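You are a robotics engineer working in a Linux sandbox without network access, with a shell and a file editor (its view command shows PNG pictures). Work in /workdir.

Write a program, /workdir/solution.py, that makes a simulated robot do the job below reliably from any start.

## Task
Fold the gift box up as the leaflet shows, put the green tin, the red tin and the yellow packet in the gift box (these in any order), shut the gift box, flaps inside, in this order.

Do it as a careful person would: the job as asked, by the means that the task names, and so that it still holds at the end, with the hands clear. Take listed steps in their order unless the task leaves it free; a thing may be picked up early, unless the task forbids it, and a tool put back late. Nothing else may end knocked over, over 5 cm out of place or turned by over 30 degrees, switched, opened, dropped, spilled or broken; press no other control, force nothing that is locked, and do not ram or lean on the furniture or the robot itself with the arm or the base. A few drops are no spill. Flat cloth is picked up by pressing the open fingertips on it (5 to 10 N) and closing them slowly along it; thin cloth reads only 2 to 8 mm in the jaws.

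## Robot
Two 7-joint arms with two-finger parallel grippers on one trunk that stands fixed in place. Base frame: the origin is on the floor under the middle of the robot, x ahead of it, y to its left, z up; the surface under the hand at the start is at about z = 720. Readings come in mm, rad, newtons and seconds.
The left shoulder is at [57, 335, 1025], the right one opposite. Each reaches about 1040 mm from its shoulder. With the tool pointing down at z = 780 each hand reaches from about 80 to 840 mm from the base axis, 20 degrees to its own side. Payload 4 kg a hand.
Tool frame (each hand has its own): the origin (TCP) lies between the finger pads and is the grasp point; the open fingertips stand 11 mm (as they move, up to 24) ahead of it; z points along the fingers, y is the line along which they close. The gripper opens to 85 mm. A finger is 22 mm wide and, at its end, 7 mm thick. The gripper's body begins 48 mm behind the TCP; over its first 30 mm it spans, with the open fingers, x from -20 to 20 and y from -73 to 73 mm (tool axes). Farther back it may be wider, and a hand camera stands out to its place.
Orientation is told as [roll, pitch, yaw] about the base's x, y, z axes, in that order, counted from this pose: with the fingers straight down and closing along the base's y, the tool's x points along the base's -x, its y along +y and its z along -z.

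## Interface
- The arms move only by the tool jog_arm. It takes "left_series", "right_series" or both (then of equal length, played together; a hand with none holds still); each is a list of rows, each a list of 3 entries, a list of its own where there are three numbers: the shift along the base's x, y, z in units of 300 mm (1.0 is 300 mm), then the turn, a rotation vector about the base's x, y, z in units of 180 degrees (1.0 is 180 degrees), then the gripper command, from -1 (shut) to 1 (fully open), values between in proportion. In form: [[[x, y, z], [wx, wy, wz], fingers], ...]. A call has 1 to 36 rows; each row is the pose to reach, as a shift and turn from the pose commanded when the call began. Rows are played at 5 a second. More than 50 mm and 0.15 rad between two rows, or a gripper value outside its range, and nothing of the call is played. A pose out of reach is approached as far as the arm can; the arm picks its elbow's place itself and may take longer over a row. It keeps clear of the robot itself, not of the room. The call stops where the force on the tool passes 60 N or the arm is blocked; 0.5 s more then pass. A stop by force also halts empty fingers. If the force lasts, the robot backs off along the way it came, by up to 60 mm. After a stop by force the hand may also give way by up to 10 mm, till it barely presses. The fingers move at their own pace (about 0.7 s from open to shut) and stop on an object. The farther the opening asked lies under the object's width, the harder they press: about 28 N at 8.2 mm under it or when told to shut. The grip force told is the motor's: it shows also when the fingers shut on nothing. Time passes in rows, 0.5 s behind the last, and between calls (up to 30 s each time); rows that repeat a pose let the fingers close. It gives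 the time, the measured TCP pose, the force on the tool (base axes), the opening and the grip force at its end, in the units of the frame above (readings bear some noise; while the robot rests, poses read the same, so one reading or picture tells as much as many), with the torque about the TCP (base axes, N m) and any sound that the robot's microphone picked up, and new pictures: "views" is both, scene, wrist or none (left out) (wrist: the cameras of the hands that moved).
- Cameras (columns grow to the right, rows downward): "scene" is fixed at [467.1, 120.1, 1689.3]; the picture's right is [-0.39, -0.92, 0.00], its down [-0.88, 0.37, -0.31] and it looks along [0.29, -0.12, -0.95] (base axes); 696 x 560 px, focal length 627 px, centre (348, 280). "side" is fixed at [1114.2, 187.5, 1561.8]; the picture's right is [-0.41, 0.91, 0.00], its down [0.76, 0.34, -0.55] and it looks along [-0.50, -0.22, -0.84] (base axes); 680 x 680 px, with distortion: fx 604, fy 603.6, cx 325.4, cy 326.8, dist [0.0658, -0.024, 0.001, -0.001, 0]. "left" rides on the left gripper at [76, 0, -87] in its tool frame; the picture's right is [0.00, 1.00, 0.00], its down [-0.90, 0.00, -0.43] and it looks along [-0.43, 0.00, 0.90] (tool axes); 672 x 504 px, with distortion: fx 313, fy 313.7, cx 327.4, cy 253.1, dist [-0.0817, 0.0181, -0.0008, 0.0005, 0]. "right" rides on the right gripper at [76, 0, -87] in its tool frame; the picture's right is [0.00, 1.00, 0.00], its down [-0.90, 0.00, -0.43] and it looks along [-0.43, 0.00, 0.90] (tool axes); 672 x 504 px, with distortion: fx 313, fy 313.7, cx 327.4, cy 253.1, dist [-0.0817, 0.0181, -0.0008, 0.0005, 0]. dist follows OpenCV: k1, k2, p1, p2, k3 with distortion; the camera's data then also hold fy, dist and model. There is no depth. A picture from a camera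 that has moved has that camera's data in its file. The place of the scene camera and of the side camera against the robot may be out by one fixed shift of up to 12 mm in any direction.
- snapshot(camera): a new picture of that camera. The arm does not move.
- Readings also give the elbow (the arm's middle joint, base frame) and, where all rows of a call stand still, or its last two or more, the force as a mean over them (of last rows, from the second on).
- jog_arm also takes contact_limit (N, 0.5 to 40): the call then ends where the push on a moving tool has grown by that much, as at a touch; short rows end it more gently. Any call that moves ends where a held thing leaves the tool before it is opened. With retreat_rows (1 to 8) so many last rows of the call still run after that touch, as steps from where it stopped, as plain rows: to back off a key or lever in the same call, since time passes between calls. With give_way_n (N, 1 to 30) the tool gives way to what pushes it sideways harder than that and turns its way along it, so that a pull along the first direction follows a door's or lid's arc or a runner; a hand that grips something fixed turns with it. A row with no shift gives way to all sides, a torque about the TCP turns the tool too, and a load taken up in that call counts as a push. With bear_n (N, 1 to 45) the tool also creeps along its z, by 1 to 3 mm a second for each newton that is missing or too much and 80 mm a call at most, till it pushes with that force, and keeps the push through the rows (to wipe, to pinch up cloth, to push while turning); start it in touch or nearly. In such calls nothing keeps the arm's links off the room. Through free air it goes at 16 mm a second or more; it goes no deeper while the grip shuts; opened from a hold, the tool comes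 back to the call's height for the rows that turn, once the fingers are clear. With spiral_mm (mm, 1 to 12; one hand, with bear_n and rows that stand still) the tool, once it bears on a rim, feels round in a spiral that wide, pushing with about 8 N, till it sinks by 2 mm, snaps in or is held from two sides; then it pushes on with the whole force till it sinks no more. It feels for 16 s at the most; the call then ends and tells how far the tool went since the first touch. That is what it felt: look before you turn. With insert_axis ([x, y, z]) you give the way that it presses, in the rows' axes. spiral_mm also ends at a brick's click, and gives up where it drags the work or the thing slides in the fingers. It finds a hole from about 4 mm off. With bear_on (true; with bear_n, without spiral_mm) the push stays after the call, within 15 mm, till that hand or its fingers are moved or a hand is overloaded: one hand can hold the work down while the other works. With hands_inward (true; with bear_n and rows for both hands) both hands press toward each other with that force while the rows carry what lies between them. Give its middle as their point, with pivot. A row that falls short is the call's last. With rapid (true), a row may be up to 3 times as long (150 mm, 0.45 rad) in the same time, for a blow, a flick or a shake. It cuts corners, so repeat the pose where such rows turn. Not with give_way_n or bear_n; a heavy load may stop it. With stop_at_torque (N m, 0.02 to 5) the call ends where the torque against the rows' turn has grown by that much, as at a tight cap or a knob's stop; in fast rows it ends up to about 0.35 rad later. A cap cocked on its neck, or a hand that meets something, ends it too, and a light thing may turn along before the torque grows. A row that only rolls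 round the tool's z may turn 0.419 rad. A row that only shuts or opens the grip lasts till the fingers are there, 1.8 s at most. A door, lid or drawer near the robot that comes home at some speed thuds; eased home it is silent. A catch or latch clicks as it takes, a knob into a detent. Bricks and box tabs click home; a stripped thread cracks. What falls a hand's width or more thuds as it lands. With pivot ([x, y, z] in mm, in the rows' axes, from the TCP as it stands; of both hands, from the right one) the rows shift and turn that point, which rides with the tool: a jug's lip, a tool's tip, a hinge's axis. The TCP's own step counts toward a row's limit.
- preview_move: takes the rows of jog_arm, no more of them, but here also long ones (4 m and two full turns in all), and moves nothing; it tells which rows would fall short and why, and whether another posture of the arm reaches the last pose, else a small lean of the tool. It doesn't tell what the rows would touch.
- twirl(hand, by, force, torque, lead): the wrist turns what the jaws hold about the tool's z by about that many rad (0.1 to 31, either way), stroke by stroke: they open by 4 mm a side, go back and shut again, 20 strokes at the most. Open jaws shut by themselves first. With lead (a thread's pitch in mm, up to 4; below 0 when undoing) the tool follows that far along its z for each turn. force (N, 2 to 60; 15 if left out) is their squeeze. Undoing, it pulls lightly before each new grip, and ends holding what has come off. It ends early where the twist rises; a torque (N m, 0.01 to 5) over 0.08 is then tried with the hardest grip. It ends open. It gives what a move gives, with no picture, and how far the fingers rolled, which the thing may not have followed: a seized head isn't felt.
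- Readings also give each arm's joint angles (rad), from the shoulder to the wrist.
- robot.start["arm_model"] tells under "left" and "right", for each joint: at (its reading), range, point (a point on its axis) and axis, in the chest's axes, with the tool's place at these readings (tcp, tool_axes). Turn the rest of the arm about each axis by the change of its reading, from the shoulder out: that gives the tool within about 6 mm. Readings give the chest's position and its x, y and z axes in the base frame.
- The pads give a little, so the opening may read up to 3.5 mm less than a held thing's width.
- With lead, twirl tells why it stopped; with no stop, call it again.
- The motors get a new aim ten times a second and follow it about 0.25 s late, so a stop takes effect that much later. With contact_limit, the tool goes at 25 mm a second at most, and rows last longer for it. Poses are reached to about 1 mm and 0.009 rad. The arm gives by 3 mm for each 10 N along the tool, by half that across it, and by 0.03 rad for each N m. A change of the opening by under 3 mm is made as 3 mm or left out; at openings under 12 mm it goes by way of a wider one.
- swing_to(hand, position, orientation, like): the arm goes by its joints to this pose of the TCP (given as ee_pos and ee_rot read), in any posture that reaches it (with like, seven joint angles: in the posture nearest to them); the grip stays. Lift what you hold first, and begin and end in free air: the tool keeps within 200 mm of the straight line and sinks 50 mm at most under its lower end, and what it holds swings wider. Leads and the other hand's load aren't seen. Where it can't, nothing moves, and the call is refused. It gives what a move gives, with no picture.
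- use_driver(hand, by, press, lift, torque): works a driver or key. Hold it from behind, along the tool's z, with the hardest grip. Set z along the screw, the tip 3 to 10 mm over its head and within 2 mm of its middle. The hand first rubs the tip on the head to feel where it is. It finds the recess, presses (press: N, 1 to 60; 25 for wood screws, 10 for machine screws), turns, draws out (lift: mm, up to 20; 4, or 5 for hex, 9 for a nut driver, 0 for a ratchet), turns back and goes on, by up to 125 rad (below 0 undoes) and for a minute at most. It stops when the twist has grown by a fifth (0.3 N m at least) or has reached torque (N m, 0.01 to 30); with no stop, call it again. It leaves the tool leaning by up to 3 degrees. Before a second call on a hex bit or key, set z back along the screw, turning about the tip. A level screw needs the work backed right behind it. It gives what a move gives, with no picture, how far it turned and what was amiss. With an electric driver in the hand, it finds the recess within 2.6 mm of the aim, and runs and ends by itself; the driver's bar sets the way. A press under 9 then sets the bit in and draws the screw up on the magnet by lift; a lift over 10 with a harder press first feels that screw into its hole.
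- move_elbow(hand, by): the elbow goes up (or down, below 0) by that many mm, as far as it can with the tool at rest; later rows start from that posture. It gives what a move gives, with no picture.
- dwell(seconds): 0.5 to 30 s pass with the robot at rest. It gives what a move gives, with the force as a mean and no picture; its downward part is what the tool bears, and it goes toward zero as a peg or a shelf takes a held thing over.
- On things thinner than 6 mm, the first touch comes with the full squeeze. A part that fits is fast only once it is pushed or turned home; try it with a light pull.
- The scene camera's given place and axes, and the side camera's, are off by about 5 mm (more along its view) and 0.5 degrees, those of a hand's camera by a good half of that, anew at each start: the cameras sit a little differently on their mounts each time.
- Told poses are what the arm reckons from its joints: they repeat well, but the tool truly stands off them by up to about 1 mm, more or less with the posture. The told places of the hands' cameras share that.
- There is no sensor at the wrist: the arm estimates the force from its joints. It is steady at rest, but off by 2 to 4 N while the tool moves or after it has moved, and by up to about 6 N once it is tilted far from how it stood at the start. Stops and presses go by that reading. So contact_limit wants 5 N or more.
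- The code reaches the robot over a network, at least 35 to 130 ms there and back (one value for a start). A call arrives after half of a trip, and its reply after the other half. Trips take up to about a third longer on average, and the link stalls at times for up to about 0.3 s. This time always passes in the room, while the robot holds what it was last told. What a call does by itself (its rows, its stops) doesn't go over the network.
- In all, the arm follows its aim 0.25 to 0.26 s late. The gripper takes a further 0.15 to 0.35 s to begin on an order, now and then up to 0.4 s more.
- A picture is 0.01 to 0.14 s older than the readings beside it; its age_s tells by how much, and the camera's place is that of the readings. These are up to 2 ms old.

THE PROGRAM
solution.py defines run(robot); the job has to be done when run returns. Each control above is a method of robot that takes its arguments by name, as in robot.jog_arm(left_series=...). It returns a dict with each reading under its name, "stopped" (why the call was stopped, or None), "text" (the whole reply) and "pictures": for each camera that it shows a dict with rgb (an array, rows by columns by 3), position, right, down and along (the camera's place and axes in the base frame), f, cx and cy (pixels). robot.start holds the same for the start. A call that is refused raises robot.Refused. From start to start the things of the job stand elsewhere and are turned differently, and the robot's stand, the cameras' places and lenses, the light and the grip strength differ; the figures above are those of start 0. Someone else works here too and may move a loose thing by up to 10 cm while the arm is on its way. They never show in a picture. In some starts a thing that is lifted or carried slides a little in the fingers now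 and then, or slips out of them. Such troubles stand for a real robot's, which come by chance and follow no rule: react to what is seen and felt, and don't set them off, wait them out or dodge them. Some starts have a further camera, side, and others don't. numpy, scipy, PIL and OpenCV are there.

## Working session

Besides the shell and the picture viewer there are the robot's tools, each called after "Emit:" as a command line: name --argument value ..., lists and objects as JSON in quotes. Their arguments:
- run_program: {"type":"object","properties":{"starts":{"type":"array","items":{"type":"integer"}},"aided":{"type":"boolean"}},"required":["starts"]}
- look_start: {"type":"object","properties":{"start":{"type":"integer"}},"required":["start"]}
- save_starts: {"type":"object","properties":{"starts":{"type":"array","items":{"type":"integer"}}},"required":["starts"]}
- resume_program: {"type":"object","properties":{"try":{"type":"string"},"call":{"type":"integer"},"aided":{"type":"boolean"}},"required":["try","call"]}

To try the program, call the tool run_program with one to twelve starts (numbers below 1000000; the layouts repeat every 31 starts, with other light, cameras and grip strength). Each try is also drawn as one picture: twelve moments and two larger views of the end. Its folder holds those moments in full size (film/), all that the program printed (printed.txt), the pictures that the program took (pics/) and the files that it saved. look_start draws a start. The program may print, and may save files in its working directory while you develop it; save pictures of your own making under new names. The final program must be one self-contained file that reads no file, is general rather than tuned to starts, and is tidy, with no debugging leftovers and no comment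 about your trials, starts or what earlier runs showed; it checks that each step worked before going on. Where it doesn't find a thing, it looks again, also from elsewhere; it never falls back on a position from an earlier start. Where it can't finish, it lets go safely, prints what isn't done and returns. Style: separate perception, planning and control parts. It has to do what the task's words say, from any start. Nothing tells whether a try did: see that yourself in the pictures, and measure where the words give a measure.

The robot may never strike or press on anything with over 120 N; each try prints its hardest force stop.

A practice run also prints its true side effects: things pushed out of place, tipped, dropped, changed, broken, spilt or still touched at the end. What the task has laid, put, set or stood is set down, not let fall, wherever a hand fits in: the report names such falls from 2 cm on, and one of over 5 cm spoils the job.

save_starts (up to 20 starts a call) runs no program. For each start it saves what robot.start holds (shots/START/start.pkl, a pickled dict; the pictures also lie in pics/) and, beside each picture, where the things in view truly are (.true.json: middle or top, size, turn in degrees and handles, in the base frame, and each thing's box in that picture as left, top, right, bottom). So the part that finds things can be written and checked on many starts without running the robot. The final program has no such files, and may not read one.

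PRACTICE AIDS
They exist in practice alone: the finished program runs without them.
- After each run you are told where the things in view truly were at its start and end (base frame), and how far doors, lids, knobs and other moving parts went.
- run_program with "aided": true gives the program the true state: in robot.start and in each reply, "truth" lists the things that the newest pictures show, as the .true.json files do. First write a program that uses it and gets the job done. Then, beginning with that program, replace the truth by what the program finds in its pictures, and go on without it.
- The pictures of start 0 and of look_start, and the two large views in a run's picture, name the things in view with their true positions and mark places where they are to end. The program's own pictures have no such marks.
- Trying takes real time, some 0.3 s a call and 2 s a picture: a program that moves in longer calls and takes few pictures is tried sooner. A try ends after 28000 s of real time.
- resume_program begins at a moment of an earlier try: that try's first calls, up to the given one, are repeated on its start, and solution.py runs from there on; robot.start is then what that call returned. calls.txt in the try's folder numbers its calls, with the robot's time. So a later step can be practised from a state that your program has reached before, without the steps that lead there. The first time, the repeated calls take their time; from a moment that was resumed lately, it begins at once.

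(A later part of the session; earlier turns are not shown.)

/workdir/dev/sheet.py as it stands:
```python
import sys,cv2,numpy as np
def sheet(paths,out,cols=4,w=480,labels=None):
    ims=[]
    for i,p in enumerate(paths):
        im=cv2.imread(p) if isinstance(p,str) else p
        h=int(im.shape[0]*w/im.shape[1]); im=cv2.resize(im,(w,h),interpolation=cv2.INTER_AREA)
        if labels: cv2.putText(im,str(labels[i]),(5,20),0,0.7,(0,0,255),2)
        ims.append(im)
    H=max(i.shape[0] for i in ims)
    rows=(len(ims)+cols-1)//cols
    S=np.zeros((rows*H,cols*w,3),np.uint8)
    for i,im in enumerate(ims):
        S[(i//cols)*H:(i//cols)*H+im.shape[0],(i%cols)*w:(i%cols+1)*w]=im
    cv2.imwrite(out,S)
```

View /workdir/dev/a.png

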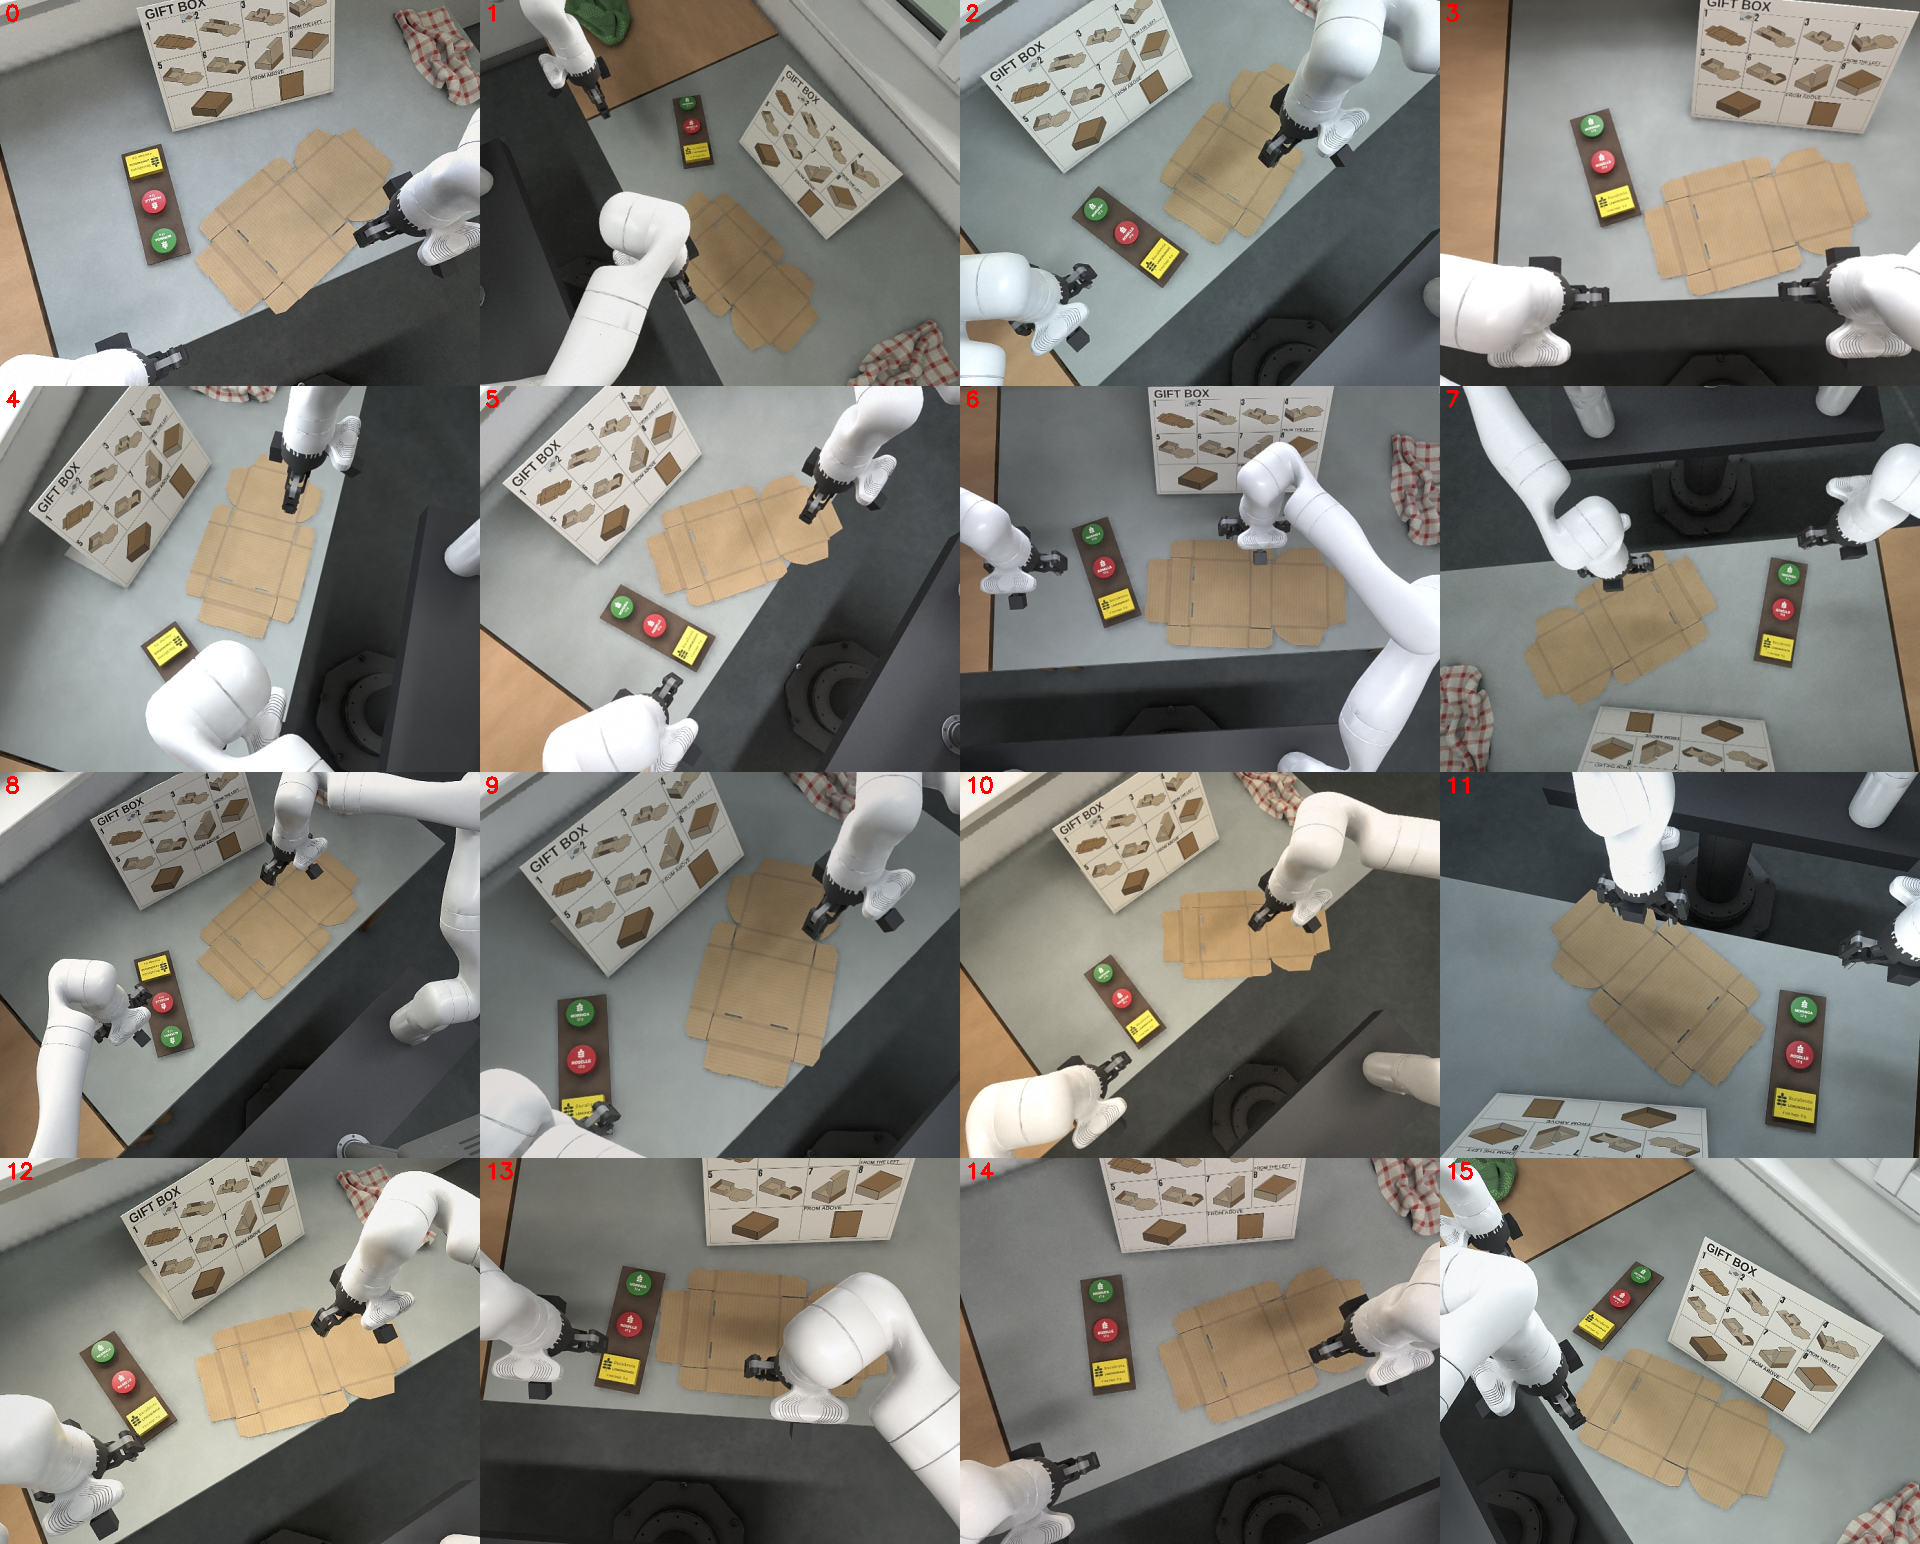

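View /workdir/dev/c.png

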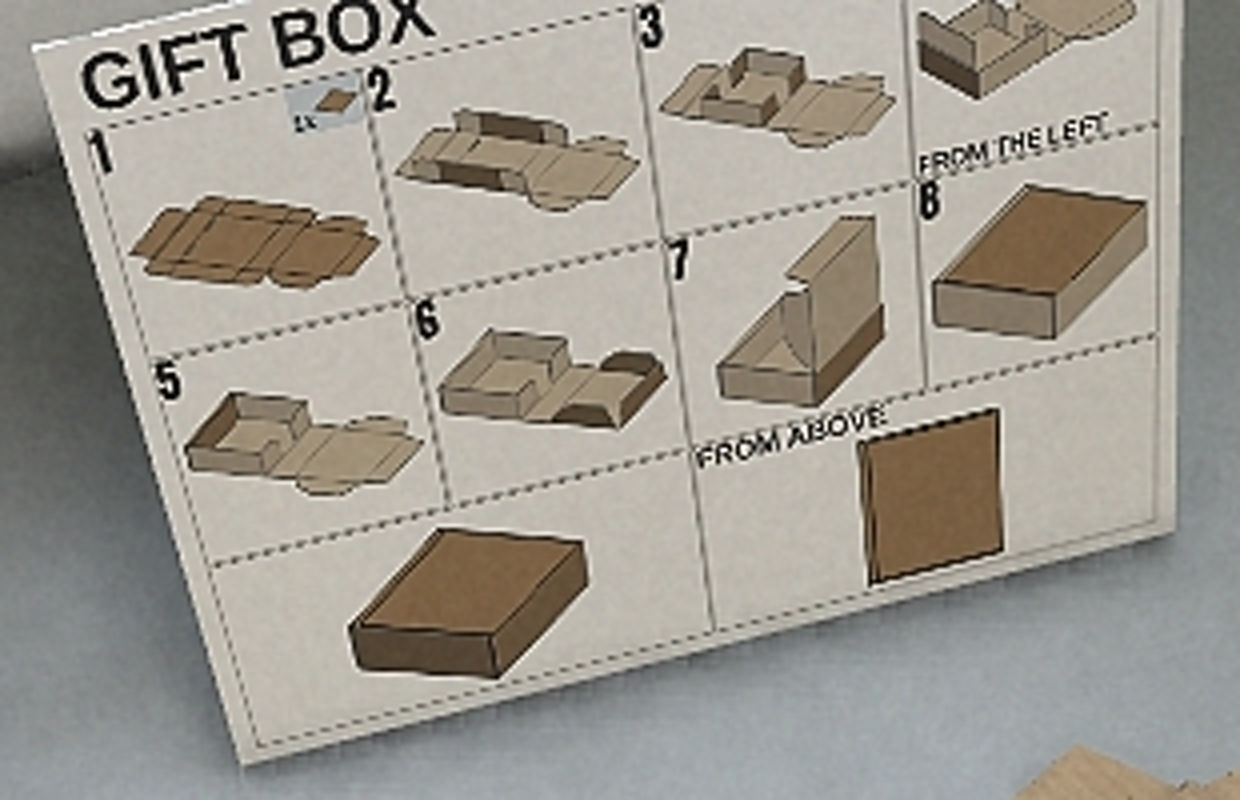

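```bash
cd /workdir; cat > dev/geo.py <<'E'
import json,numpy as np,collections
acc=collections.defaultdict(lambda: collections.defaultdict(list))
for i in range(31):
    d={}
    for c in ['scene','side','left','right']:
        for t in json.load(open(f'shots/{i}/pics/000_{c}.true.json'))['things']: d[t['name']]=t
    b=d['gift box']; 
    c=np.array(b['centre'])
    # yaw refine from pivots
    p=np.array(d['gift box lid flap']['pivot'])-np.array(d['gift box inner wall']['pivot']) if 'gift box lid flap' in d and 'gift box inner wall' in d else None
    a=np.radians(b['yaw']) if p is None else np.arctan2(p[1],p[0])-np.pi/2
    R=np.array([[np.cos(a),-np.sin(a),0],[np.sin(a),np.cos(a),0],[0,0,1]])
    for n,t in d.items():
        if not n.startswith('gift'): continue
        for k in ['centre','pivot','top']:
            if k in t: acc[n][k].append(R.T@(np.array(t[k])-c))
        if 'handles' in t: acc[n]['h'].append(R.T@(np.array(t['handles'][0])-c))
        if 'axis' in t: acc[n]['axis'].append(R.T@np.array(t['axis']))
        if 'now' in t: acc[n]['now'].append([t['now']]+t['shut_open'])
for n,v in acc.items():
    print(n, {k:np.round(np.mean(x,0),1).tolist() for k,x in v.items()}, len(v['centre']), np.round(np.std(v['centre'],0),1) if v['centre'] else '')
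E
python3 dev/geo.py
python3 - <<'E'
import json,pickle,numpy as np
for i in range(31):
    s=pickle.load(open(f'/workdir/shots/{i}/start.pkl','rb'))
    print(i,s['left_ee_pos'],s['right_ee_pos'],s['chest position'],list(s['pictures']),s['pictures']['scene']['position'],s['pictures']['scene']['rgb'].shape, s['pictures']['left']['f'], s['pictures']['left']['rgb'].shape)
E
```

```text
gift box {'centre': [0.0, 0.0, 0.0]} 31 [0. 0. 0.]
gift box inside {'top': [-0.1, 1.7, 2.0]} 0 
gift box right back ear {'centre': [113.0, 102.6, 0.0], 'pivot': [113.7, 73.2, 0.0], 'h': [108.7, 125.1, 0.0], 'axis': [1.0, -0.0, 0.0], 'now': [0.0, 90.0, 0.0]} 31 [0.5 0.7 0. ]
gift box right side {'centre': [113.1, 0.0, 0.0], 'pivot': [86.4, -0.1, 0.0], 'axis': [-0.0, -1.0, 0.0], 'now': [0.0, 90.0, 0.0]} 31 [0.4 0.6 0. ]
gift box right lid wing {'centre': [102.1, 204.6, 0.0], 'pivot': [82.0, 201.3, 0.0], 'h': [118.8, 217.1, 0.0], 'axis': [-0.0, -1.0, 0.0], 'now': [0.0, 90.0, 0.0]} 28 [1.  0.6 0. ]
gift box back wall {'centre': [-0.0, 103.3, 0.0], 'pivot': [0.1, 76.6, 0.0], 'axis': [1.0, -0.0, 0.0], 'now': [0.0, 90.0, 0.0]} 31 [0.6 0.4 0. ]
gift box right front ear {'centre': [113.2, -102.6, 0.0], 'pivot': [113.9, -73.1, 0.0], 'h': [108.9, -125.1, 0.0], 'axis': [-1.0, -0.0, 0.0], 'now': [0.0, 90.0, 0.0]} 28 [0.6 0.7 0. ]
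gift box lid {'centre': [-0.1, 201.3, 0.0], 'pivot': [-0.0, 129.5, 0.0], 'axis': [1.0, -0.0, 0.0], 'now': [0.0, 90.0, 0.0]} 27 [1.  0.4 0. ]
gift box inner wall {'centre': [0.2, -162.7, 0.0], 'pivot': [0.3, -136.3, 0.0], 'h': [0.3, -180.8, 0.0], 'axis': [-1.0, -0.0, 0.0], 'now': [0.0, 90.0, 0.0]} 15 [0.7 0.3 0. ]
gift box front wall {'centre': [-0.1, -103.3, 0.0], 'pivot': [0.1, -76.6, 0.0], 'axis': [-1.0, 0.0, 0.0], 'now': [0.0, 90.0, 0.0]} 29 [0.7 0.5 0. ]
gift box wall top {'centre': [0.2, -133.1, 0.0], 'pivot': [0.0, -129.7, 0.0], 'axis': [-1.0, 0.0, 0.0], 'now': [0.0, 90.0, 0.0]} 22 [0.7 0.4 0. ]
gift box left back ear {'centre': [-113.1, 102.5, 0.0], 'pivot': [-113.8, 73.1, 0.0], 'h': [-102.4, 125.2, 0.0], 'axis': [1.0, -0.0, 0.0], 'now': [0.0, 90.0, 0.0]} 24 [0.7 0.6 0. ]
gift box lid flap {'centre': [-0.1, 294.7, 0.0], 'pivot': [-0.1, 272.6, 0.0], 'h': [0.0, 309.3, 0.0], 'axis': [1.0, -0.0, 0.0], 'now': [0.0, 90.0, 0.0]} 9 [0.9 0.4 0. ]
gift box left side {'centre': [-113.1, -0.0, 0.0], 'pivot': [-86.5, 0.1, 0.0], 'axis': [0.0, 1.0, 0.0], 'now': [0.0, 90.0, 0.0]} 24 [0.4 0.8 0. ]
gift box left front ear {'centre': [-113.1, -102.5, 0.0], 'pivot': [-113.7, -73.1, 0.0], 'h': [-102.6, -125.3, 0.0], 'axis': [-1.0, 0.0, 0.0], 'now': [0.0, 90.0, 0.0]} 9 [0.6 0.6 0. ]
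gift box left lid wing {'centre': [-101.9, 204.6, 0.0], 'pivot': [-81.9, 201.2, 0.0], 'h': [-118.9, 217.1, 0.0], 'axis': [0.0, 1.0, 0.0], 'now': [0.0, 90.0, 0.0]} 10 [1.2 0.7 0. ]
0 [468.3, 275.6, 1022.0] [518.1, -163.7, 1004.1] [0.1, -0.0, 1025.0] ['scene', 'right', 'left', 'side'] [ 467.1  120.1 1689.3] (560, 696, 3) 313.0 (504, 672, 3)
1 [497.9, 217.7, 988.4] [469.5, -274.4, 1022.1] [0.1, -0.0, 1024.8] ['scene', 'right', 'left', 'side'] [ 481.4 -433.9 1750.2] (560, 696, 3) 313.0 (504, 672, 3)
2 [573.3, 266.4, 956.7] [504.1, -202.6, 1041.6] [-0.0, -0.1, 1024.8] ['scene', 'right', 'left', 'side'] [ 386.4  116.7 1740.4] (560, 696, 3) 313.0 (504, 672, 3)
3 [452.9, 300.3, 1048.8] [451.6, -87.6, 1054.9] [0.1, -0.0, 1024.9] ['scene', 'right', 'left', 'side'] [ 451.3  123.2 1728.5] (560, 696, 3) 313.0 (504, 672, 3)
4 [504.8, 200.6, 1044.1] [496.0, -221.2, 1041.2] [0.0, 0.0, 1024.7] ['scene', 'right', 'left', 'side'] [ 459.9  225.9 1725.6] (560, 696, 3) 313.0 (504, 672, 3)
5 [539.4, 319.3, 985.5] [512.0, -183.5, 986.8] [0.0, 0.0, 1024.8] ['scene', 'right', 'left', 'side'] [ 497.3  198.4 1683.5] (560, 696, 3) 313.0 (504, 672, 3)
6 [505.8, 198.7, 1021.4] [576.5, -246.7, 962.1] [-0.1, 0.1, 1024.9] ['scene', 'right', 'left', 'side'] [ 223.9 -118.8 2043.2] (560, 696, 3) 313.0 (504, 672, 3)
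7 [520.0, 158.3, 1008.4] [530.8, -268.5, 962.6] [-0.1, 0.1, 1024.8] ['scene', 'right', 'left', 'side'] [ 691.8 -143.9 1819.6] (560, 696, 3) 313.0 (504, 672, 3)
8 [512.7, 180.4, 975.1] [533.4, -328.7, 960.8] [0.1, -0.0, 1024.7] ['scene', 'right', 'left', 'side'] [ 184.   148.5 2071.6] (560, 696, 3) 313.0 (504, 672, 3)
9 [517.0, 354.1, 993.1] [514.8, -175.0, 983.1] [0.0, 0.2, 1024.8] ['scene', 'right', 'left', 'side'] [ 361.   239.1 1761.8] (560, 696, 3) 313.0 (504, 672, 3)
10 [508.9, 191.5, 1014.2] [548.8, -314.7, 987.3] [-0.0, 0.0, 1024.7] ['scene', 'right', 'left', 'side'] [ 443.1  -10.  1727.4] (560, 696, 3) 313.0 (504, 672, 3)
11 [552.6, 295.8, 980.3] [535.3, -93.7, 966.7] [0.1, -0.1, 1024.6] ['scene', 'right', 'left', 'side'] [ 848.4   37.7 1687. ] (560, 696, 3) 313.0 (504, 672, 3)
12 [518.5, 161.6, 1037.0] [563.3, -328.7, 956.1] [-0.1, -0.1, 1024.8] ['scene', 'right', 'left', 'side'] [ 375.4   16.8 1697.9] (560, 696, 3) 313.0 (504, 672, 3)
13 [526.3, 135.9, 962.3] [493.6, -228.2, 1024.2] [-0.1, 0.1, 1024.8] ['scene', 'right', 'left', 'side'] [ 394.  -128.8 1721.3] (560, 696, 3) 313.0 (504, 672, 3)
14 [496.8, 357.4, 1005.5] [519.3, -160.3, 991.1] [0.1, 0.2, 1024.9] ['scene', 'right', 'left', 'side'] [ 490.3  112.7 1722.6] (560, 696, 3) 313.0 (504, 672, 3)
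15 [497.9, 218.8, 978.4] [439.6, -134.6, 1058.7] [0.0, -0.1, 1024.7] ['scene', 'right', 'left', 'side'] [ 448.4 -432.8 1700.8] (560, 696, 3) 313.0 (504, 672, 3)
16 [573.8, 252.4, 959.9] [499.3, -214.8, 1044.6] [0.1, 0.1, 1024.9] ['scene', 'right', 'left', 'side'] [ 440.4  -41.  1730. ] (560, 696, 3) 313.0 (504, 672, 3)
17 [509.7, 322.4, 969.2] [524.4, -142.3, 1009.0] [0.1, 0.1, 1024.9] ['scene', 'right', 'left', 'side'] [ 380.3  364.6 2032.3] (560, 696, 3) 313.0 (504, 672, 3)
18 [506.0, 198.6, 1003.3] [473.8, -266.7, 1055.3] [0.1, -0.1, 1024.8] ['scene', 'right', 'left', 'side'] [ 247.7    6.1 1714.5] (560, 696, 3) 313.0 (504, 672, 3)
19 [521.2, 154.5, 982.6] [484.5, -245.9, 1022.1] [-0.0, -0.0, 1024.8] ['scene', 'right', 'left', 'side'] [ 382.1   58.4 1707.5] (560, 696, 3) 313.0 (504, 672, 3)
20 [476.4, 261.2, 1026.3] [494.0, -226.4, 996.9] [-0.2, 0.0, 1024.8] ['scene', 'right', 'left', 'side'] [ 640.  -133.5 1777.1] (560, 696, 3) 313.0 (504, 672, 3)
21 [455.5, 417.2, 1063.6] [531.9, -112.3, 978.4] [0.1, 0.0, 1024.8] ['scene', 'right', 'left', 'side'] [ 440.5  168.  1769.2] (560, 696, 3) 313.0 (504, 672, 3)
22 [519.2, 160.8, 1004.8] [459.9, -289.0, 1027.5] [-0.1, 0.1, 1024.7] ['scene', 'right', 'left', 'side'] [ 522.2  -82.3 1729.8] (560, 696, 3) 313.0 (504, 672, 3)
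23 [478.0, 258.7, 1000.0] [531.6, -115.3, 980.7] [-0.1, 0.1, 1024.9] ['scene', 'right', 'left', 'side'] [ 6.835e+02 -1.500e+00  1.757e+03] (560, 696, 3) 313.0 (504, 672, 3)
24 [513.4, 176.4, 1045.3] [475.4, -263.4, 1014.7] [0.1, 0.1, 1024.7] ['scene', 'right', 'left', 'side'] [ 883.2 -337.1 1716.6] (560, 696, 3) 313.0 (504, 672, 3)
25 [520.6, 317.4, 1005.6] [516.7, -167.1, 1014.2] [-0.2, -0.2, 1024.8] ['scene', 'right', 'left', 'side'] [ 429.9 -320.1 1717.5] (560, 696, 3) 313.0 (504, 672, 3)
26 [545.1, 309.8, 963.3] [531.7, -112.1, 1013.6] [-0.1, -0.1, 1024.9] ['scene', 'right', 'left', 'side'] [ 356.4   93.4 1737.9] (560, 696, 3) 313.0 (504, 672, 3)
27 [495.3, 223.9, 982.5] [514.7, -174.6, 1024.1] [-0.1, -0.2, 1024.9] ['scene', 'right', 'left', 'side'] [ 641.3  -75.6 1716.9] (560, 696, 3) 313.0 (504, 672, 3)
28 [516.2, 168.4, 1042.1] [528.1, -256.4, 1005.1] [0.1, 0.1, 1024.8] ['scene', 'right', 'left', 'side'] [ 391.9  -52.7 1751.8] (560, 696, 3) 313.0 (504, 672, 3)
29 [515.5, 335.0, 982.4] [530.5, -117.9, 1015.5] [0.2, -0.1, 1024.9] ['scene', 'right', 'left', 'side'] [ 384.    82.9 1683.6] (560, 696, 3) 313.0 (504, 672, 3)
30 [427.1, 172.0, 1061.1] [547.6, -277.2, 972.5] [-0.0, 0.0, 1024.8] ['scene', 'right', 'left', 'side'] [ 412.1  -79.  1793.7] (560, 696, 3) 313.0 (504, 672, 3)
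```

View /workdir/dev/b.png

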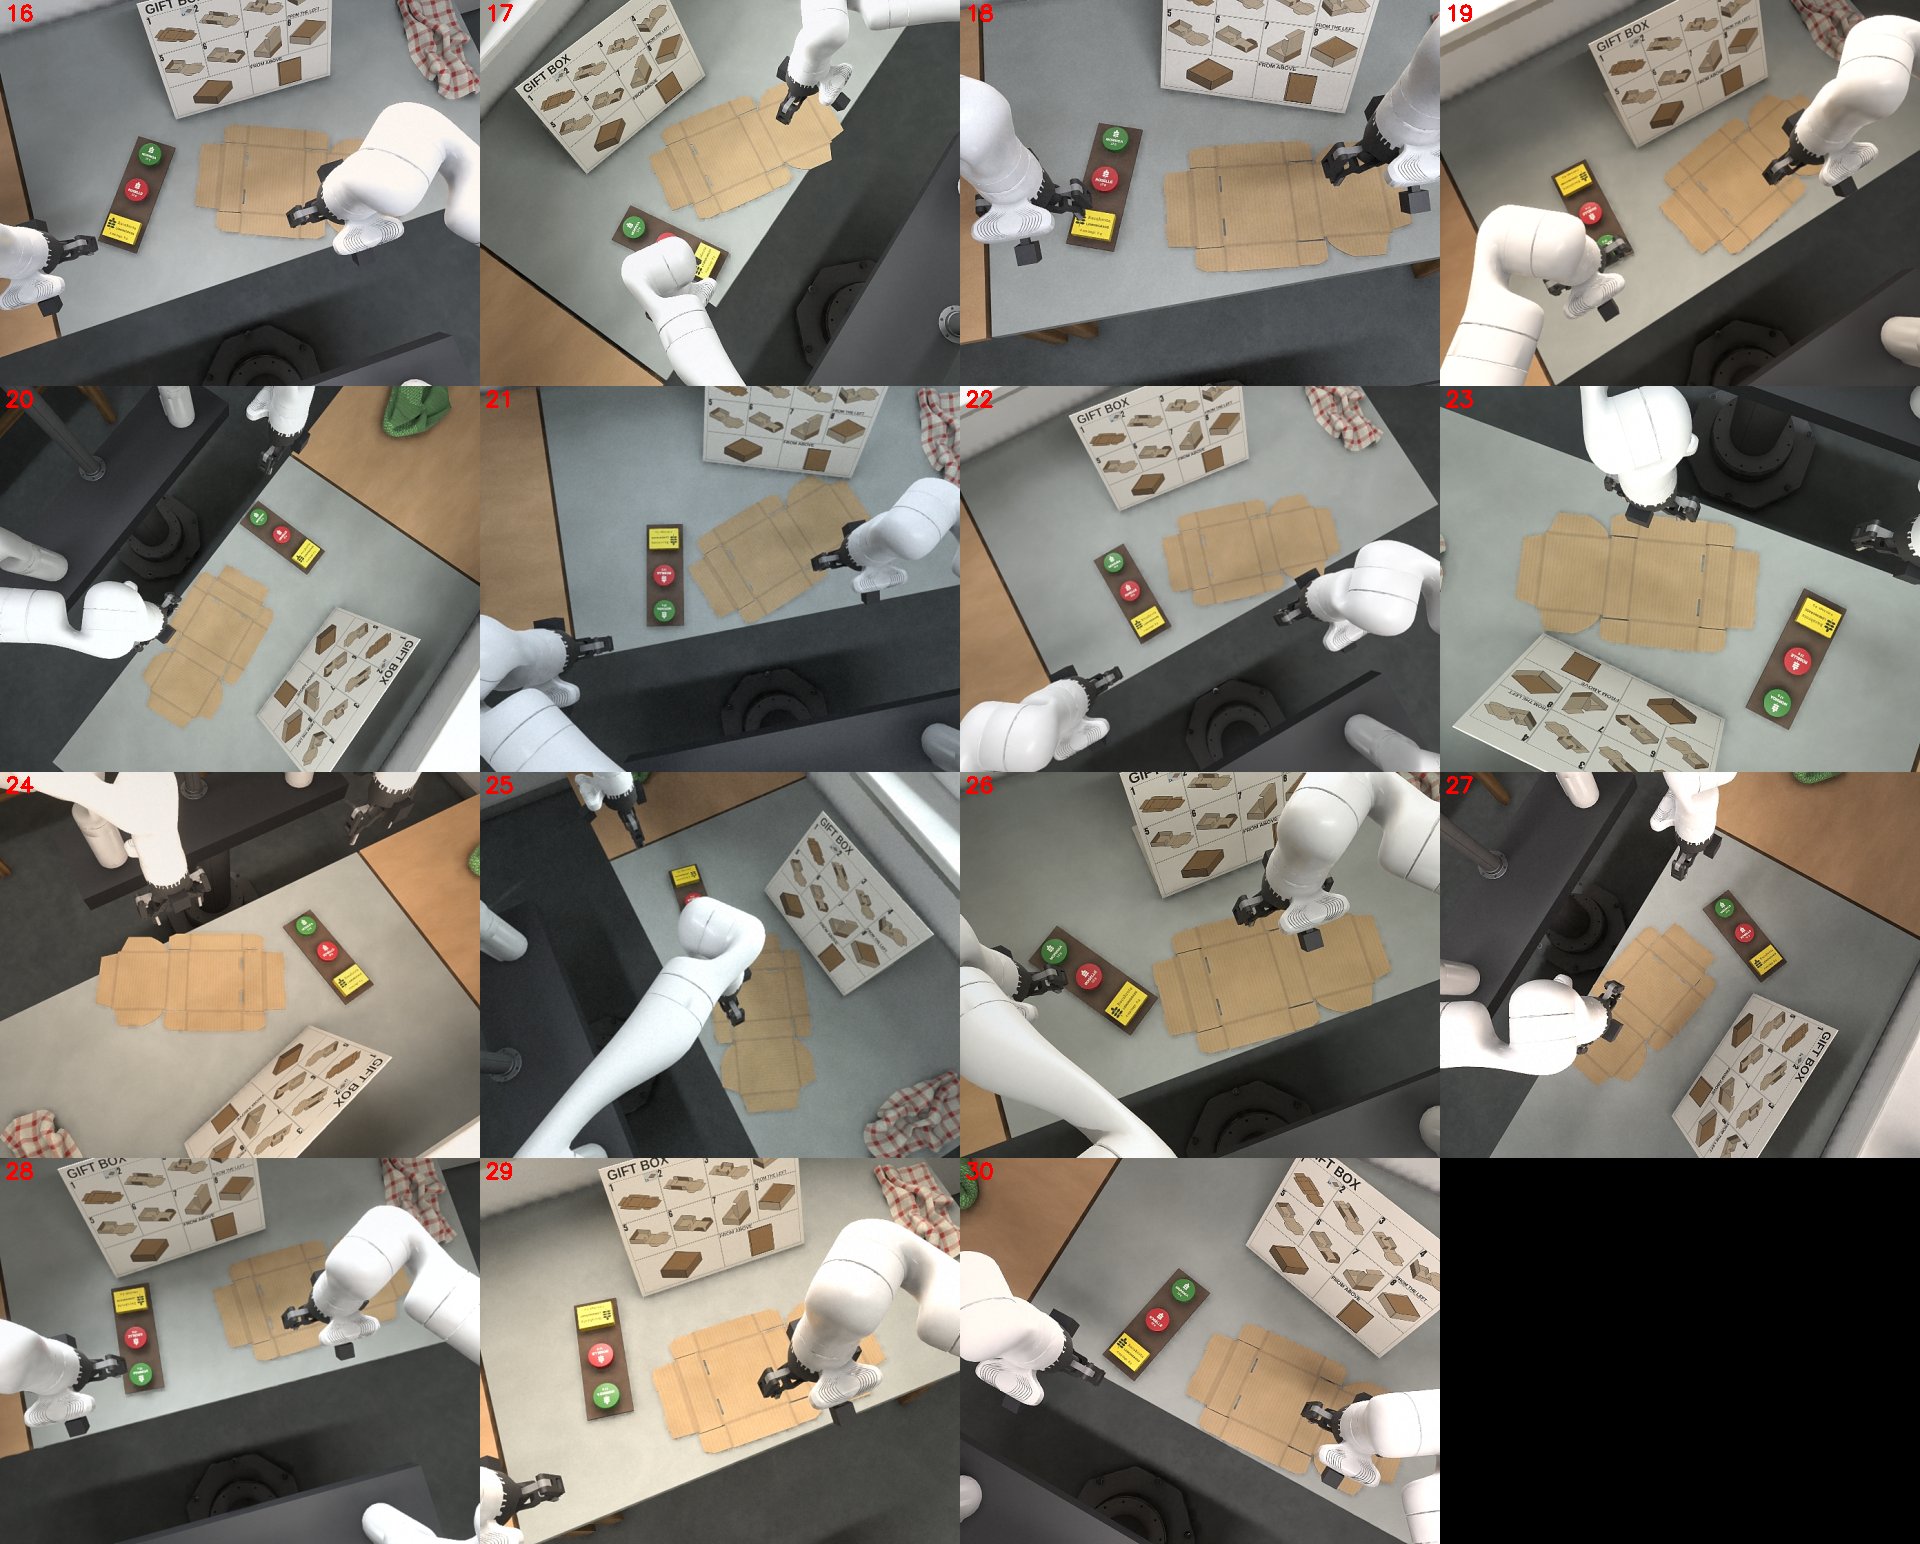

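```bash
cd /workdir; cat > dev/lib.py <<'E'
import numpy as np, cv2, pickle, json
from scipy.spatial.transform import Rotation as Rot, Slerp
R0=np.diag([-1.,1.,-1.])
def rpy2R(r): return Rot.from_euler('xyz',r).as_matrix()@R0
def R2rpy(R): return Rot.from_matrix(R@R0).as_euler('xyz')
def rv(v): return Rot.from_rotvec(v).as_matrix()
def Rz(d): return rv([0,0,np.radians(d)])
def Rx(d): return rv([np.radians(d),0,0])
def Ry(d): return rv([0,np.radians(d),0])
def g2w(w): return float(np.clip(w/42.5-1,-1,1))
class Bot:
    def __init__(s,robot):
        s.r=robot; s.last=robot.start; s.cmd={}; s.n=0
        for h in('left','right'):
            s.sync(h); s.cmd[h][2]=85. if s.last[h+'_width']>83 else (0. if s.last[h+'_width']<5 else s.last[h+'_width'])
        s.truth={}
        s.upd(robot.start)
    def upd(s,r):
        s.last=r
        t=r.get('truth')
        if t:
            s.fresh=set()
            if isinstance(t,dict): t=t.get('things',t)
            for x in t: s.truth[x['name']]=x; s.fresh.add(x['name'])
    def meas(s,h): return np.array(s.last[h+'_ee_pos'],float),rpy2R(s.last[h+'_ee_rot'])
    def sync(s,h):
        p,R=s.meas(h); w=s.cmd[h][2] if h in s.cmd else 85.
        s.cmd[h]=[p,R,w]
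    def dense(s,h,wps,step,ang):
        p,R,w=s.cmd[h]; out=[]
        for q in wps:
            p1=np.array(q[0],float); R1=R if q[1] is None else q[1]; w1=w if len(q)<3 or q[2] is None else q[2]
            d=Rot.from_matrix(R1@R.T).as_rotvec()
            n=max(1,int(np.ceil(max(np.linalg.norm(p1-p)/step,np.linalg.norm(d)/ang))))
            for k in range(1,n+1): out.append((p+(p1-p)*k/n,rv(d*k/n)@R,w1))
            p,R,w=p1,R1,w1
        return out
    def go(s,left=None,right=None,step=40,ang=0.13,**kw):
        P={h:s.dense(h,w,step,ang) for h,w in(('left',left),('right',right)) if w}
        n=max(len(v) for v in P.values())
        for h in P: P[h]+=[P[h][-1]]*(n-len(P[h]))
        i=0
        while i<n:
            m=min(36,n-i)
            for h in P:
                for k in range(m):
                    if Rot.from_matrix(P[h][i+k][1]@s.cmd[h][1].T).magnitude()>2.9: m=k;break
            a={}
            for h in P:
                p,R,w=s.cmd[h]
                a[h+'_series']=[[((q-p)/300).tolist(),(Rot.from_matrix(Q@R.T).as_rotvec()/np.pi).tolist(),g2w(x)] for q,Q,x in P[h][i:i+m]]
            r=s.r.jog_arm(**a,**kw); s.upd(r); s.n+=1
            for h in P: s.cmd[h]=list(P[h][i+m-1])
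            if r['stopped']:
                print('STOPPED',r['stopped'])
                for h in P: s.sync(h)
                return r
            i+=m
        return r
    def snap(s,cam):
        r=s.r.snapshot(camera=cam); s.upd(r); s.n+=1
        return r['pictures'][cam]
    def rep(s,tag=''):
        r=s.last
        print(f"[{s.n}] {tag} t={r['time_s']}",*[f"{h[0].upper()} p={r[h+'_ee_pos']} F={r[h+'_contact_force']} w={r[h+'_width']} err={np.round(s.meas(h)[0]-s.cmd[h][0],1).tolist()}" for h in('left','right')])
    def angles(s):
        print('   ',{k[9:]:v['now'] for k,v in s.truth.items() if 'now' in v and k in s.fresh}, s.truth['gift box']['centre'], s.truth['gift box']['yaw'], s.truth['gift box']['tilt'])
    def box(s):
        b=s.truth['gift box']; c=np.array(b['centre'],float); c[2]=720
        return c,Rz(b['yaw'])
E
cat > solution.py <<'E'
import sys,os; sys.path.insert(0,'/workdir/dev')
from lib import *
def run(robot):
    print(os.getcwd())
    b=Bot(robot); print(type(robot.start['truth']))
    c,B=b.box()
    def look(p):  # camera straight down above p
        R=Ry(25.5)@R0
        return p-R@np.array([76,0,-87.]),R
    b.go(left=[([450,350,1000],R0)],right=[look(c+B@np.array([0,60,330.]))],views='wrist'); b.rep()
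    print(b.last['text'])
    for q in ([60,-100,200.],[60,200,200.],[-60,200,200.],[-60,-100,200.]):
        b.go(right=[look(c+B@np.array(q))],views='wrist'); b.rep()
    # left hand looks at right hand
    b.go(right=[([500,-100,900],R0)])
    RL=Rx(-90)@Rz(0)@R0
    b.go(left=[([560,150,930],Rx(-80)@R0,85)],views='both'); b.rep()
    b.go(right=[([500,-100,900],Rz(-90)@R0)]); b.snap('left')
    b.go(right=[([500,-100,900],Rz(-90)@R0,0)]*4); b.snap('left'); b.rep()
    b.go(right=[([500,-100,900],Rz(-90)@R0,40)]*4); b.snap('left'); b.snap('side'); b.rep()
    b.angles()
E
```

```text
(no output)
```

Emit:
run_program --starts '[4]' --aided true

```text
start 4: the program crashed; ended at 21 s after 11 calls; force stops 0; side effects: none; picture: runs/003_start4/film.png
truly, at the start (base frame, mm): gift box middle [565.0, -190.0, 721.0], turned 180.0 degrees; green tin middle [533.0, 195.0, 735.0], turned 54.0 degrees; gift box inside top [565.0, -192.0, 723.0], turned 180.0 degrees; red tin middle [610.0, 140.0, 735.0], turned 54.0 degrees; yellow packet middle [691.0, 81.0, 735.0], turned 54.0 degrees; gift box right side middle [452.0, -189.0, 721.0], turned to -0.0 degrees (shut 90.0, open 0.0); gift box right back ear middle [451.0, -291.0, 721.0], turned to 0.0 degrees (shut 90.0, open 0.0); gift box back wall middle [564.0, -293.0, 721.0], turned to -0.0 degrees (shut 90.0, open 0.0); narrow parts board middle [614.0, 137.0, 723.0], turned 54.0 degrees; gift box right front ear middle [453.0, -86.0, 721.0], turned to -0.0 degrees (shut 90.0, open 0.0); gift box front wall middle [566.0, -87.0, 721.0], turned to -0.0 degrees (shut 90.0, open 0.0); gift box right lid wing middle [461.0, -394.0, 721.0], turned to 0.0 degrees (shut 90.0, open 0.0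); gift box wall top middle [566.0, -57.0, 721.0], turned to -0.0 degrees (shut 90.0, open 0.0); gift box lid middle [563.0, -391.0, 721.0], turned to 0.0 degrees (shut 90.0, open 0.0); gift box left side middle [678.0, -191.0, 721.0], turned to -0.0 degrees (shut 90.0, open 0.0); gift box left back ear middle [677.0, -293.0, 721.0], turned to 0.0 degrees (shut 90.0, open 0.0)
truly, at the end (base frame, mm): gift box middle [565.0, -190.0, 721.0], turned 180.0 degrees; green tin middle [533.0, 195.0, 735.0], turned 54.0 degrees; gift box inside top [565.0, -192.0, 723.0], turned 180.0 degrees; red tin middle [610.0, 140.0, 735.0], turned 54.0 degrees; yellow packet middle [691.0, 81.0, 735.0], turned 54.0 degrees; gift box right side middle [452.0, -189.0, 721.0], turned to -0.0 degrees (shut 90.0, open 0.0); gift box right back ear middle [451.0, -291.0, 721.0], turned to 0.0 degrees (shut 90.0, open 0.0); gift box back wall middle [564.0, -293.0, 721.0], turned to -0.0 degrees (shut 90.0, open 0.0); narrow parts board middle [614.0, 137.0, 723.0], turned 54.0 degrees; gift box right front ear middle [453.0, -86.0, 721.0], turned to -0.0 degrees (shut 90.0, open 0.0); gift box front wall middle [566.0, -87.0, 721.0], turned to -0.0 degrees (shut 90.0, open 0.0); gift box wall top middle [566.0, -57.0, 721.0], turned to -0.0 degrees (shut 90.0, open 0.0); gift box right lid wing middle [461.0, -394.0, 721.0], turned to 0.0 degrees (shut 90.0, open 0.0); gift box left side middle [678.0, -191.0, 721.0], turned to -0.0 degrees (shut 90.0, open 0.0); gift box lid middle [563.0, -391.0, 721.0], turned to 0.0 degrees (shut 90.0, open 0.0); gift box inner wall middle [566.0, -27.0, 721.0], turned to -0.0 degrees (shut 90.0, open 0.0)
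truly, parts that move: gift box right side turns from 90 (shut) to 0 (open) degrees: -0 at the start, -0 to -0 on the way, -0 at the end; gift box right back ear turns from 90 (shut) to 0 (open) degrees: 0 at the start, 0 to 0 on the way, 0 at the end; gift box back wall turns from 90 (shut) to 0 (open) degrees: -0 at the start, -0 to -0 on the way, -0 at the end; gift box right front ear turns from 90 (shut) to 0 (open) degrees: -0 at the start, -0 to -0 on the way, -0 at the end; gift box front wall turns from 90 (shut) to 0 (open) degrees: -0 at the start, -0 to -0 on the way, -0 at the end; gift box right lid wing turns from 90 (shut) to 0 (open) degrees: 0 at the start, 0 to 0 on the way, 0 at the end; gift box wall top turns from 90 (shut) to 0 (open) degrees: -0 at the start, -0 to -0 on the way, -0 at the end; gift box lid turns from 90 (shut) to 0 (open) degrees: 0 at the start, 0 to 0 on the way, 0 at the end
 -2.2, 0.0] w=85.3 err=[0.3, -0.3, -0.2] R p=[596.1, -249.9, 938.5] F=[-2.1, 0.8, 1.3] w=85.3 err=[-0.0, 0.1, -0.3]
time_s: 1.7
left_ee_pos: [450.3, 349.7, 999.8]
left_ee_rot: [-0.003, -0.001, 0.0]
left_contact_force: [1.4, -2.2, 0.0]
left_moment: [0.47, 0.1, -0.03]
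left_width: 85.3
left_grasp_force: 0.0
left_joint angles: [-0.599, 0.323, -0.717, 1.714, 0.223, 1.187, 2.964]
left_elbow: [162.8, 408.9, 1425.1]
right_ee_pos: [596.1, -249.9, 938.5]
right_ee_rot: [-0.003, 0.441, -0.004]
right_contact_force: [-2.1, 0.8, 1.3]
right_moment: [0.0, -0.32, 0.16]
right_width: 85.3
right_grasp_force: 0.0
right_joint angles: [-0.07, 1.121, -0.812, 0.604, 0.55, 1.991, 2.749]
right_elbow: [435.0, -363.0, 1211.9]
left joints allow a turn about the tool's z of: [1.047, -6.283]
right joints allow a turn about the tool's z of: [6.283, -0.349]
chest position: [0.0, 0.0, 1024.7]
chest axes: [[1.0, 0.0001, 0.0], [-0.0001, 1.0, 0.0], [0.0, 0.0, 1.0]]
[2]  t=3.5 L p=[450.1, 349.7, 999.8] F=[0.7, -2.2, 0.0] w=85.3 err=[0.1, -0.3, -0.2] R p=[536.4, -90.2, 808.6] F=[-2.1, 1.1, 0.2] w=85.3 err=[0.3, -0.2, -0.2]
[3]  t=5.7 L p=[450.2, 349.6, 999.8] F=[-0.6, -1.1, 0.1] w=85.3 err=[0.2, -0.4, -0.2] R p=[535.8, -390.4, 809.3] F=[-1.6, 1.9, 0.2] w=85.3 err=[-0.3, -0.4, 0.5]
[4]  t=7.7 L p=[450.2, 349.7, 999.8] F=[0.1, -1.8, -0.9] w=85.3 err=[0.2, -0.3, -0.2] R p=[648.0, -389.8, 808.4] F=[-2.0, 0.5, 0.4] w=85.3 err=[-8.1, 0.2, -0.4]
[5]  t=9.6 L p=[450.1, 349.9, 999.8] F=[0.0, -2.9, -1.0] w=85.3 err=[0.1, -0.1, -0.2] R p=[647.8, -200.2, 809.3] F=[-1.0, 1.1, 1.7] w=85.3 err=[-8.3, -110.2, 0.5]
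[7]  t=14.9 L p=[559.9, 150.0, 929.8] F=[1.5, -0.3, -1.5] w=85.3 err=[-0.1, 0.0, -0.2] R p=[491.8, -209.9, 900.0] F=[0.5, 0.1, -0.4] w=85.3 err=[-8.2, -109.9, 0.0]
Traceback (most recent call last):
  File "solution.py", line 19, in run
    b.go(right=[([500,-100,900],Rz(-90)@R0,0)]*4); b.snap('left'); b.rep()
                                                                   ~~~~~^^
  File "/workdir/dev/lib.py", line 65, in rep
    print(f"[{s.n}] {tag} t={r['time_s']}",*[f"{h[0].upper()} p={r[h+'_ee_pos']} F={r[h+'_contact_force']} w={r[h+'_width']} err={np.round(s.meas(h)[0]-s.cmd[h][0],1).tolist()}" for h in('left','right')])
                             ~^^^^^^^^^^
KeyError: 'time_s'
```

```bash
cd /workdir; ls runs/003_start4 runs/003_start4/pics; cat runs/003_start4/calls.txt | cut -c1-200; head -5 runs/003_start4/printed.txt
```

```text
runs/003_start4:
calls.txt
film
film.png
pics
printed.txt
solution.py

runs/003_start4/pics:
000_left.json
000_left.png
000_right.json
000_right.png
000_scene.json
000_scene.png
000_side.json
000_side.png
001_left.json
001_left.png
001_right.json
001_right.png
002_right.json
002_right.png
003_right.json
003_right.png
005_right.json
005_right.png
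006_right.json
006_right.png
009_left.json
009_left.png
009_scene.json
009_scene.png
011_left.json
011_left.png
014_left.json
014_left.png
1 1.7 s jog_arm
2 3.5 s jog_arm
3 5.7 s jog_arm
4 7.7 s jog_arm
5 9.6 s jog_arm
6 12.2 s jog_arm
7 14.9 s jog_arm
8 18.1 s jog_arm
9 18.2 s snapshot
10 20.6 s jog_arm
11 20.7 s snapshot
/workdir/runs/003_start4
<class 'list'>
[1]  t=1.7 L p=[450.3, 349.7, 999.8] F=[1.4, -2.2, 0.0] w=85.3 err=[0.3, -0.3, -0.2] R p=[596.1, -249.9, 938.5] F=[-2.1, 0.8, 1.3] w=85.3 err=[-0.0, 0.1, -0.3]
time_s: 1.7
left_ee_pos: [450.3, 349.7, 999.8]
```

```bash
cd /workdir; python3 -c "
import sys; sys.path.insert(0,'dev')
from sheet import *
P='runs/003_start4/pics/'
sheet([P+x+'.png' for x in ['001_right','002_right','003_right','009_left','011_left','014_left']],'dev/a.png',cols=3,w=672)
"
```

```text
(no output)
```

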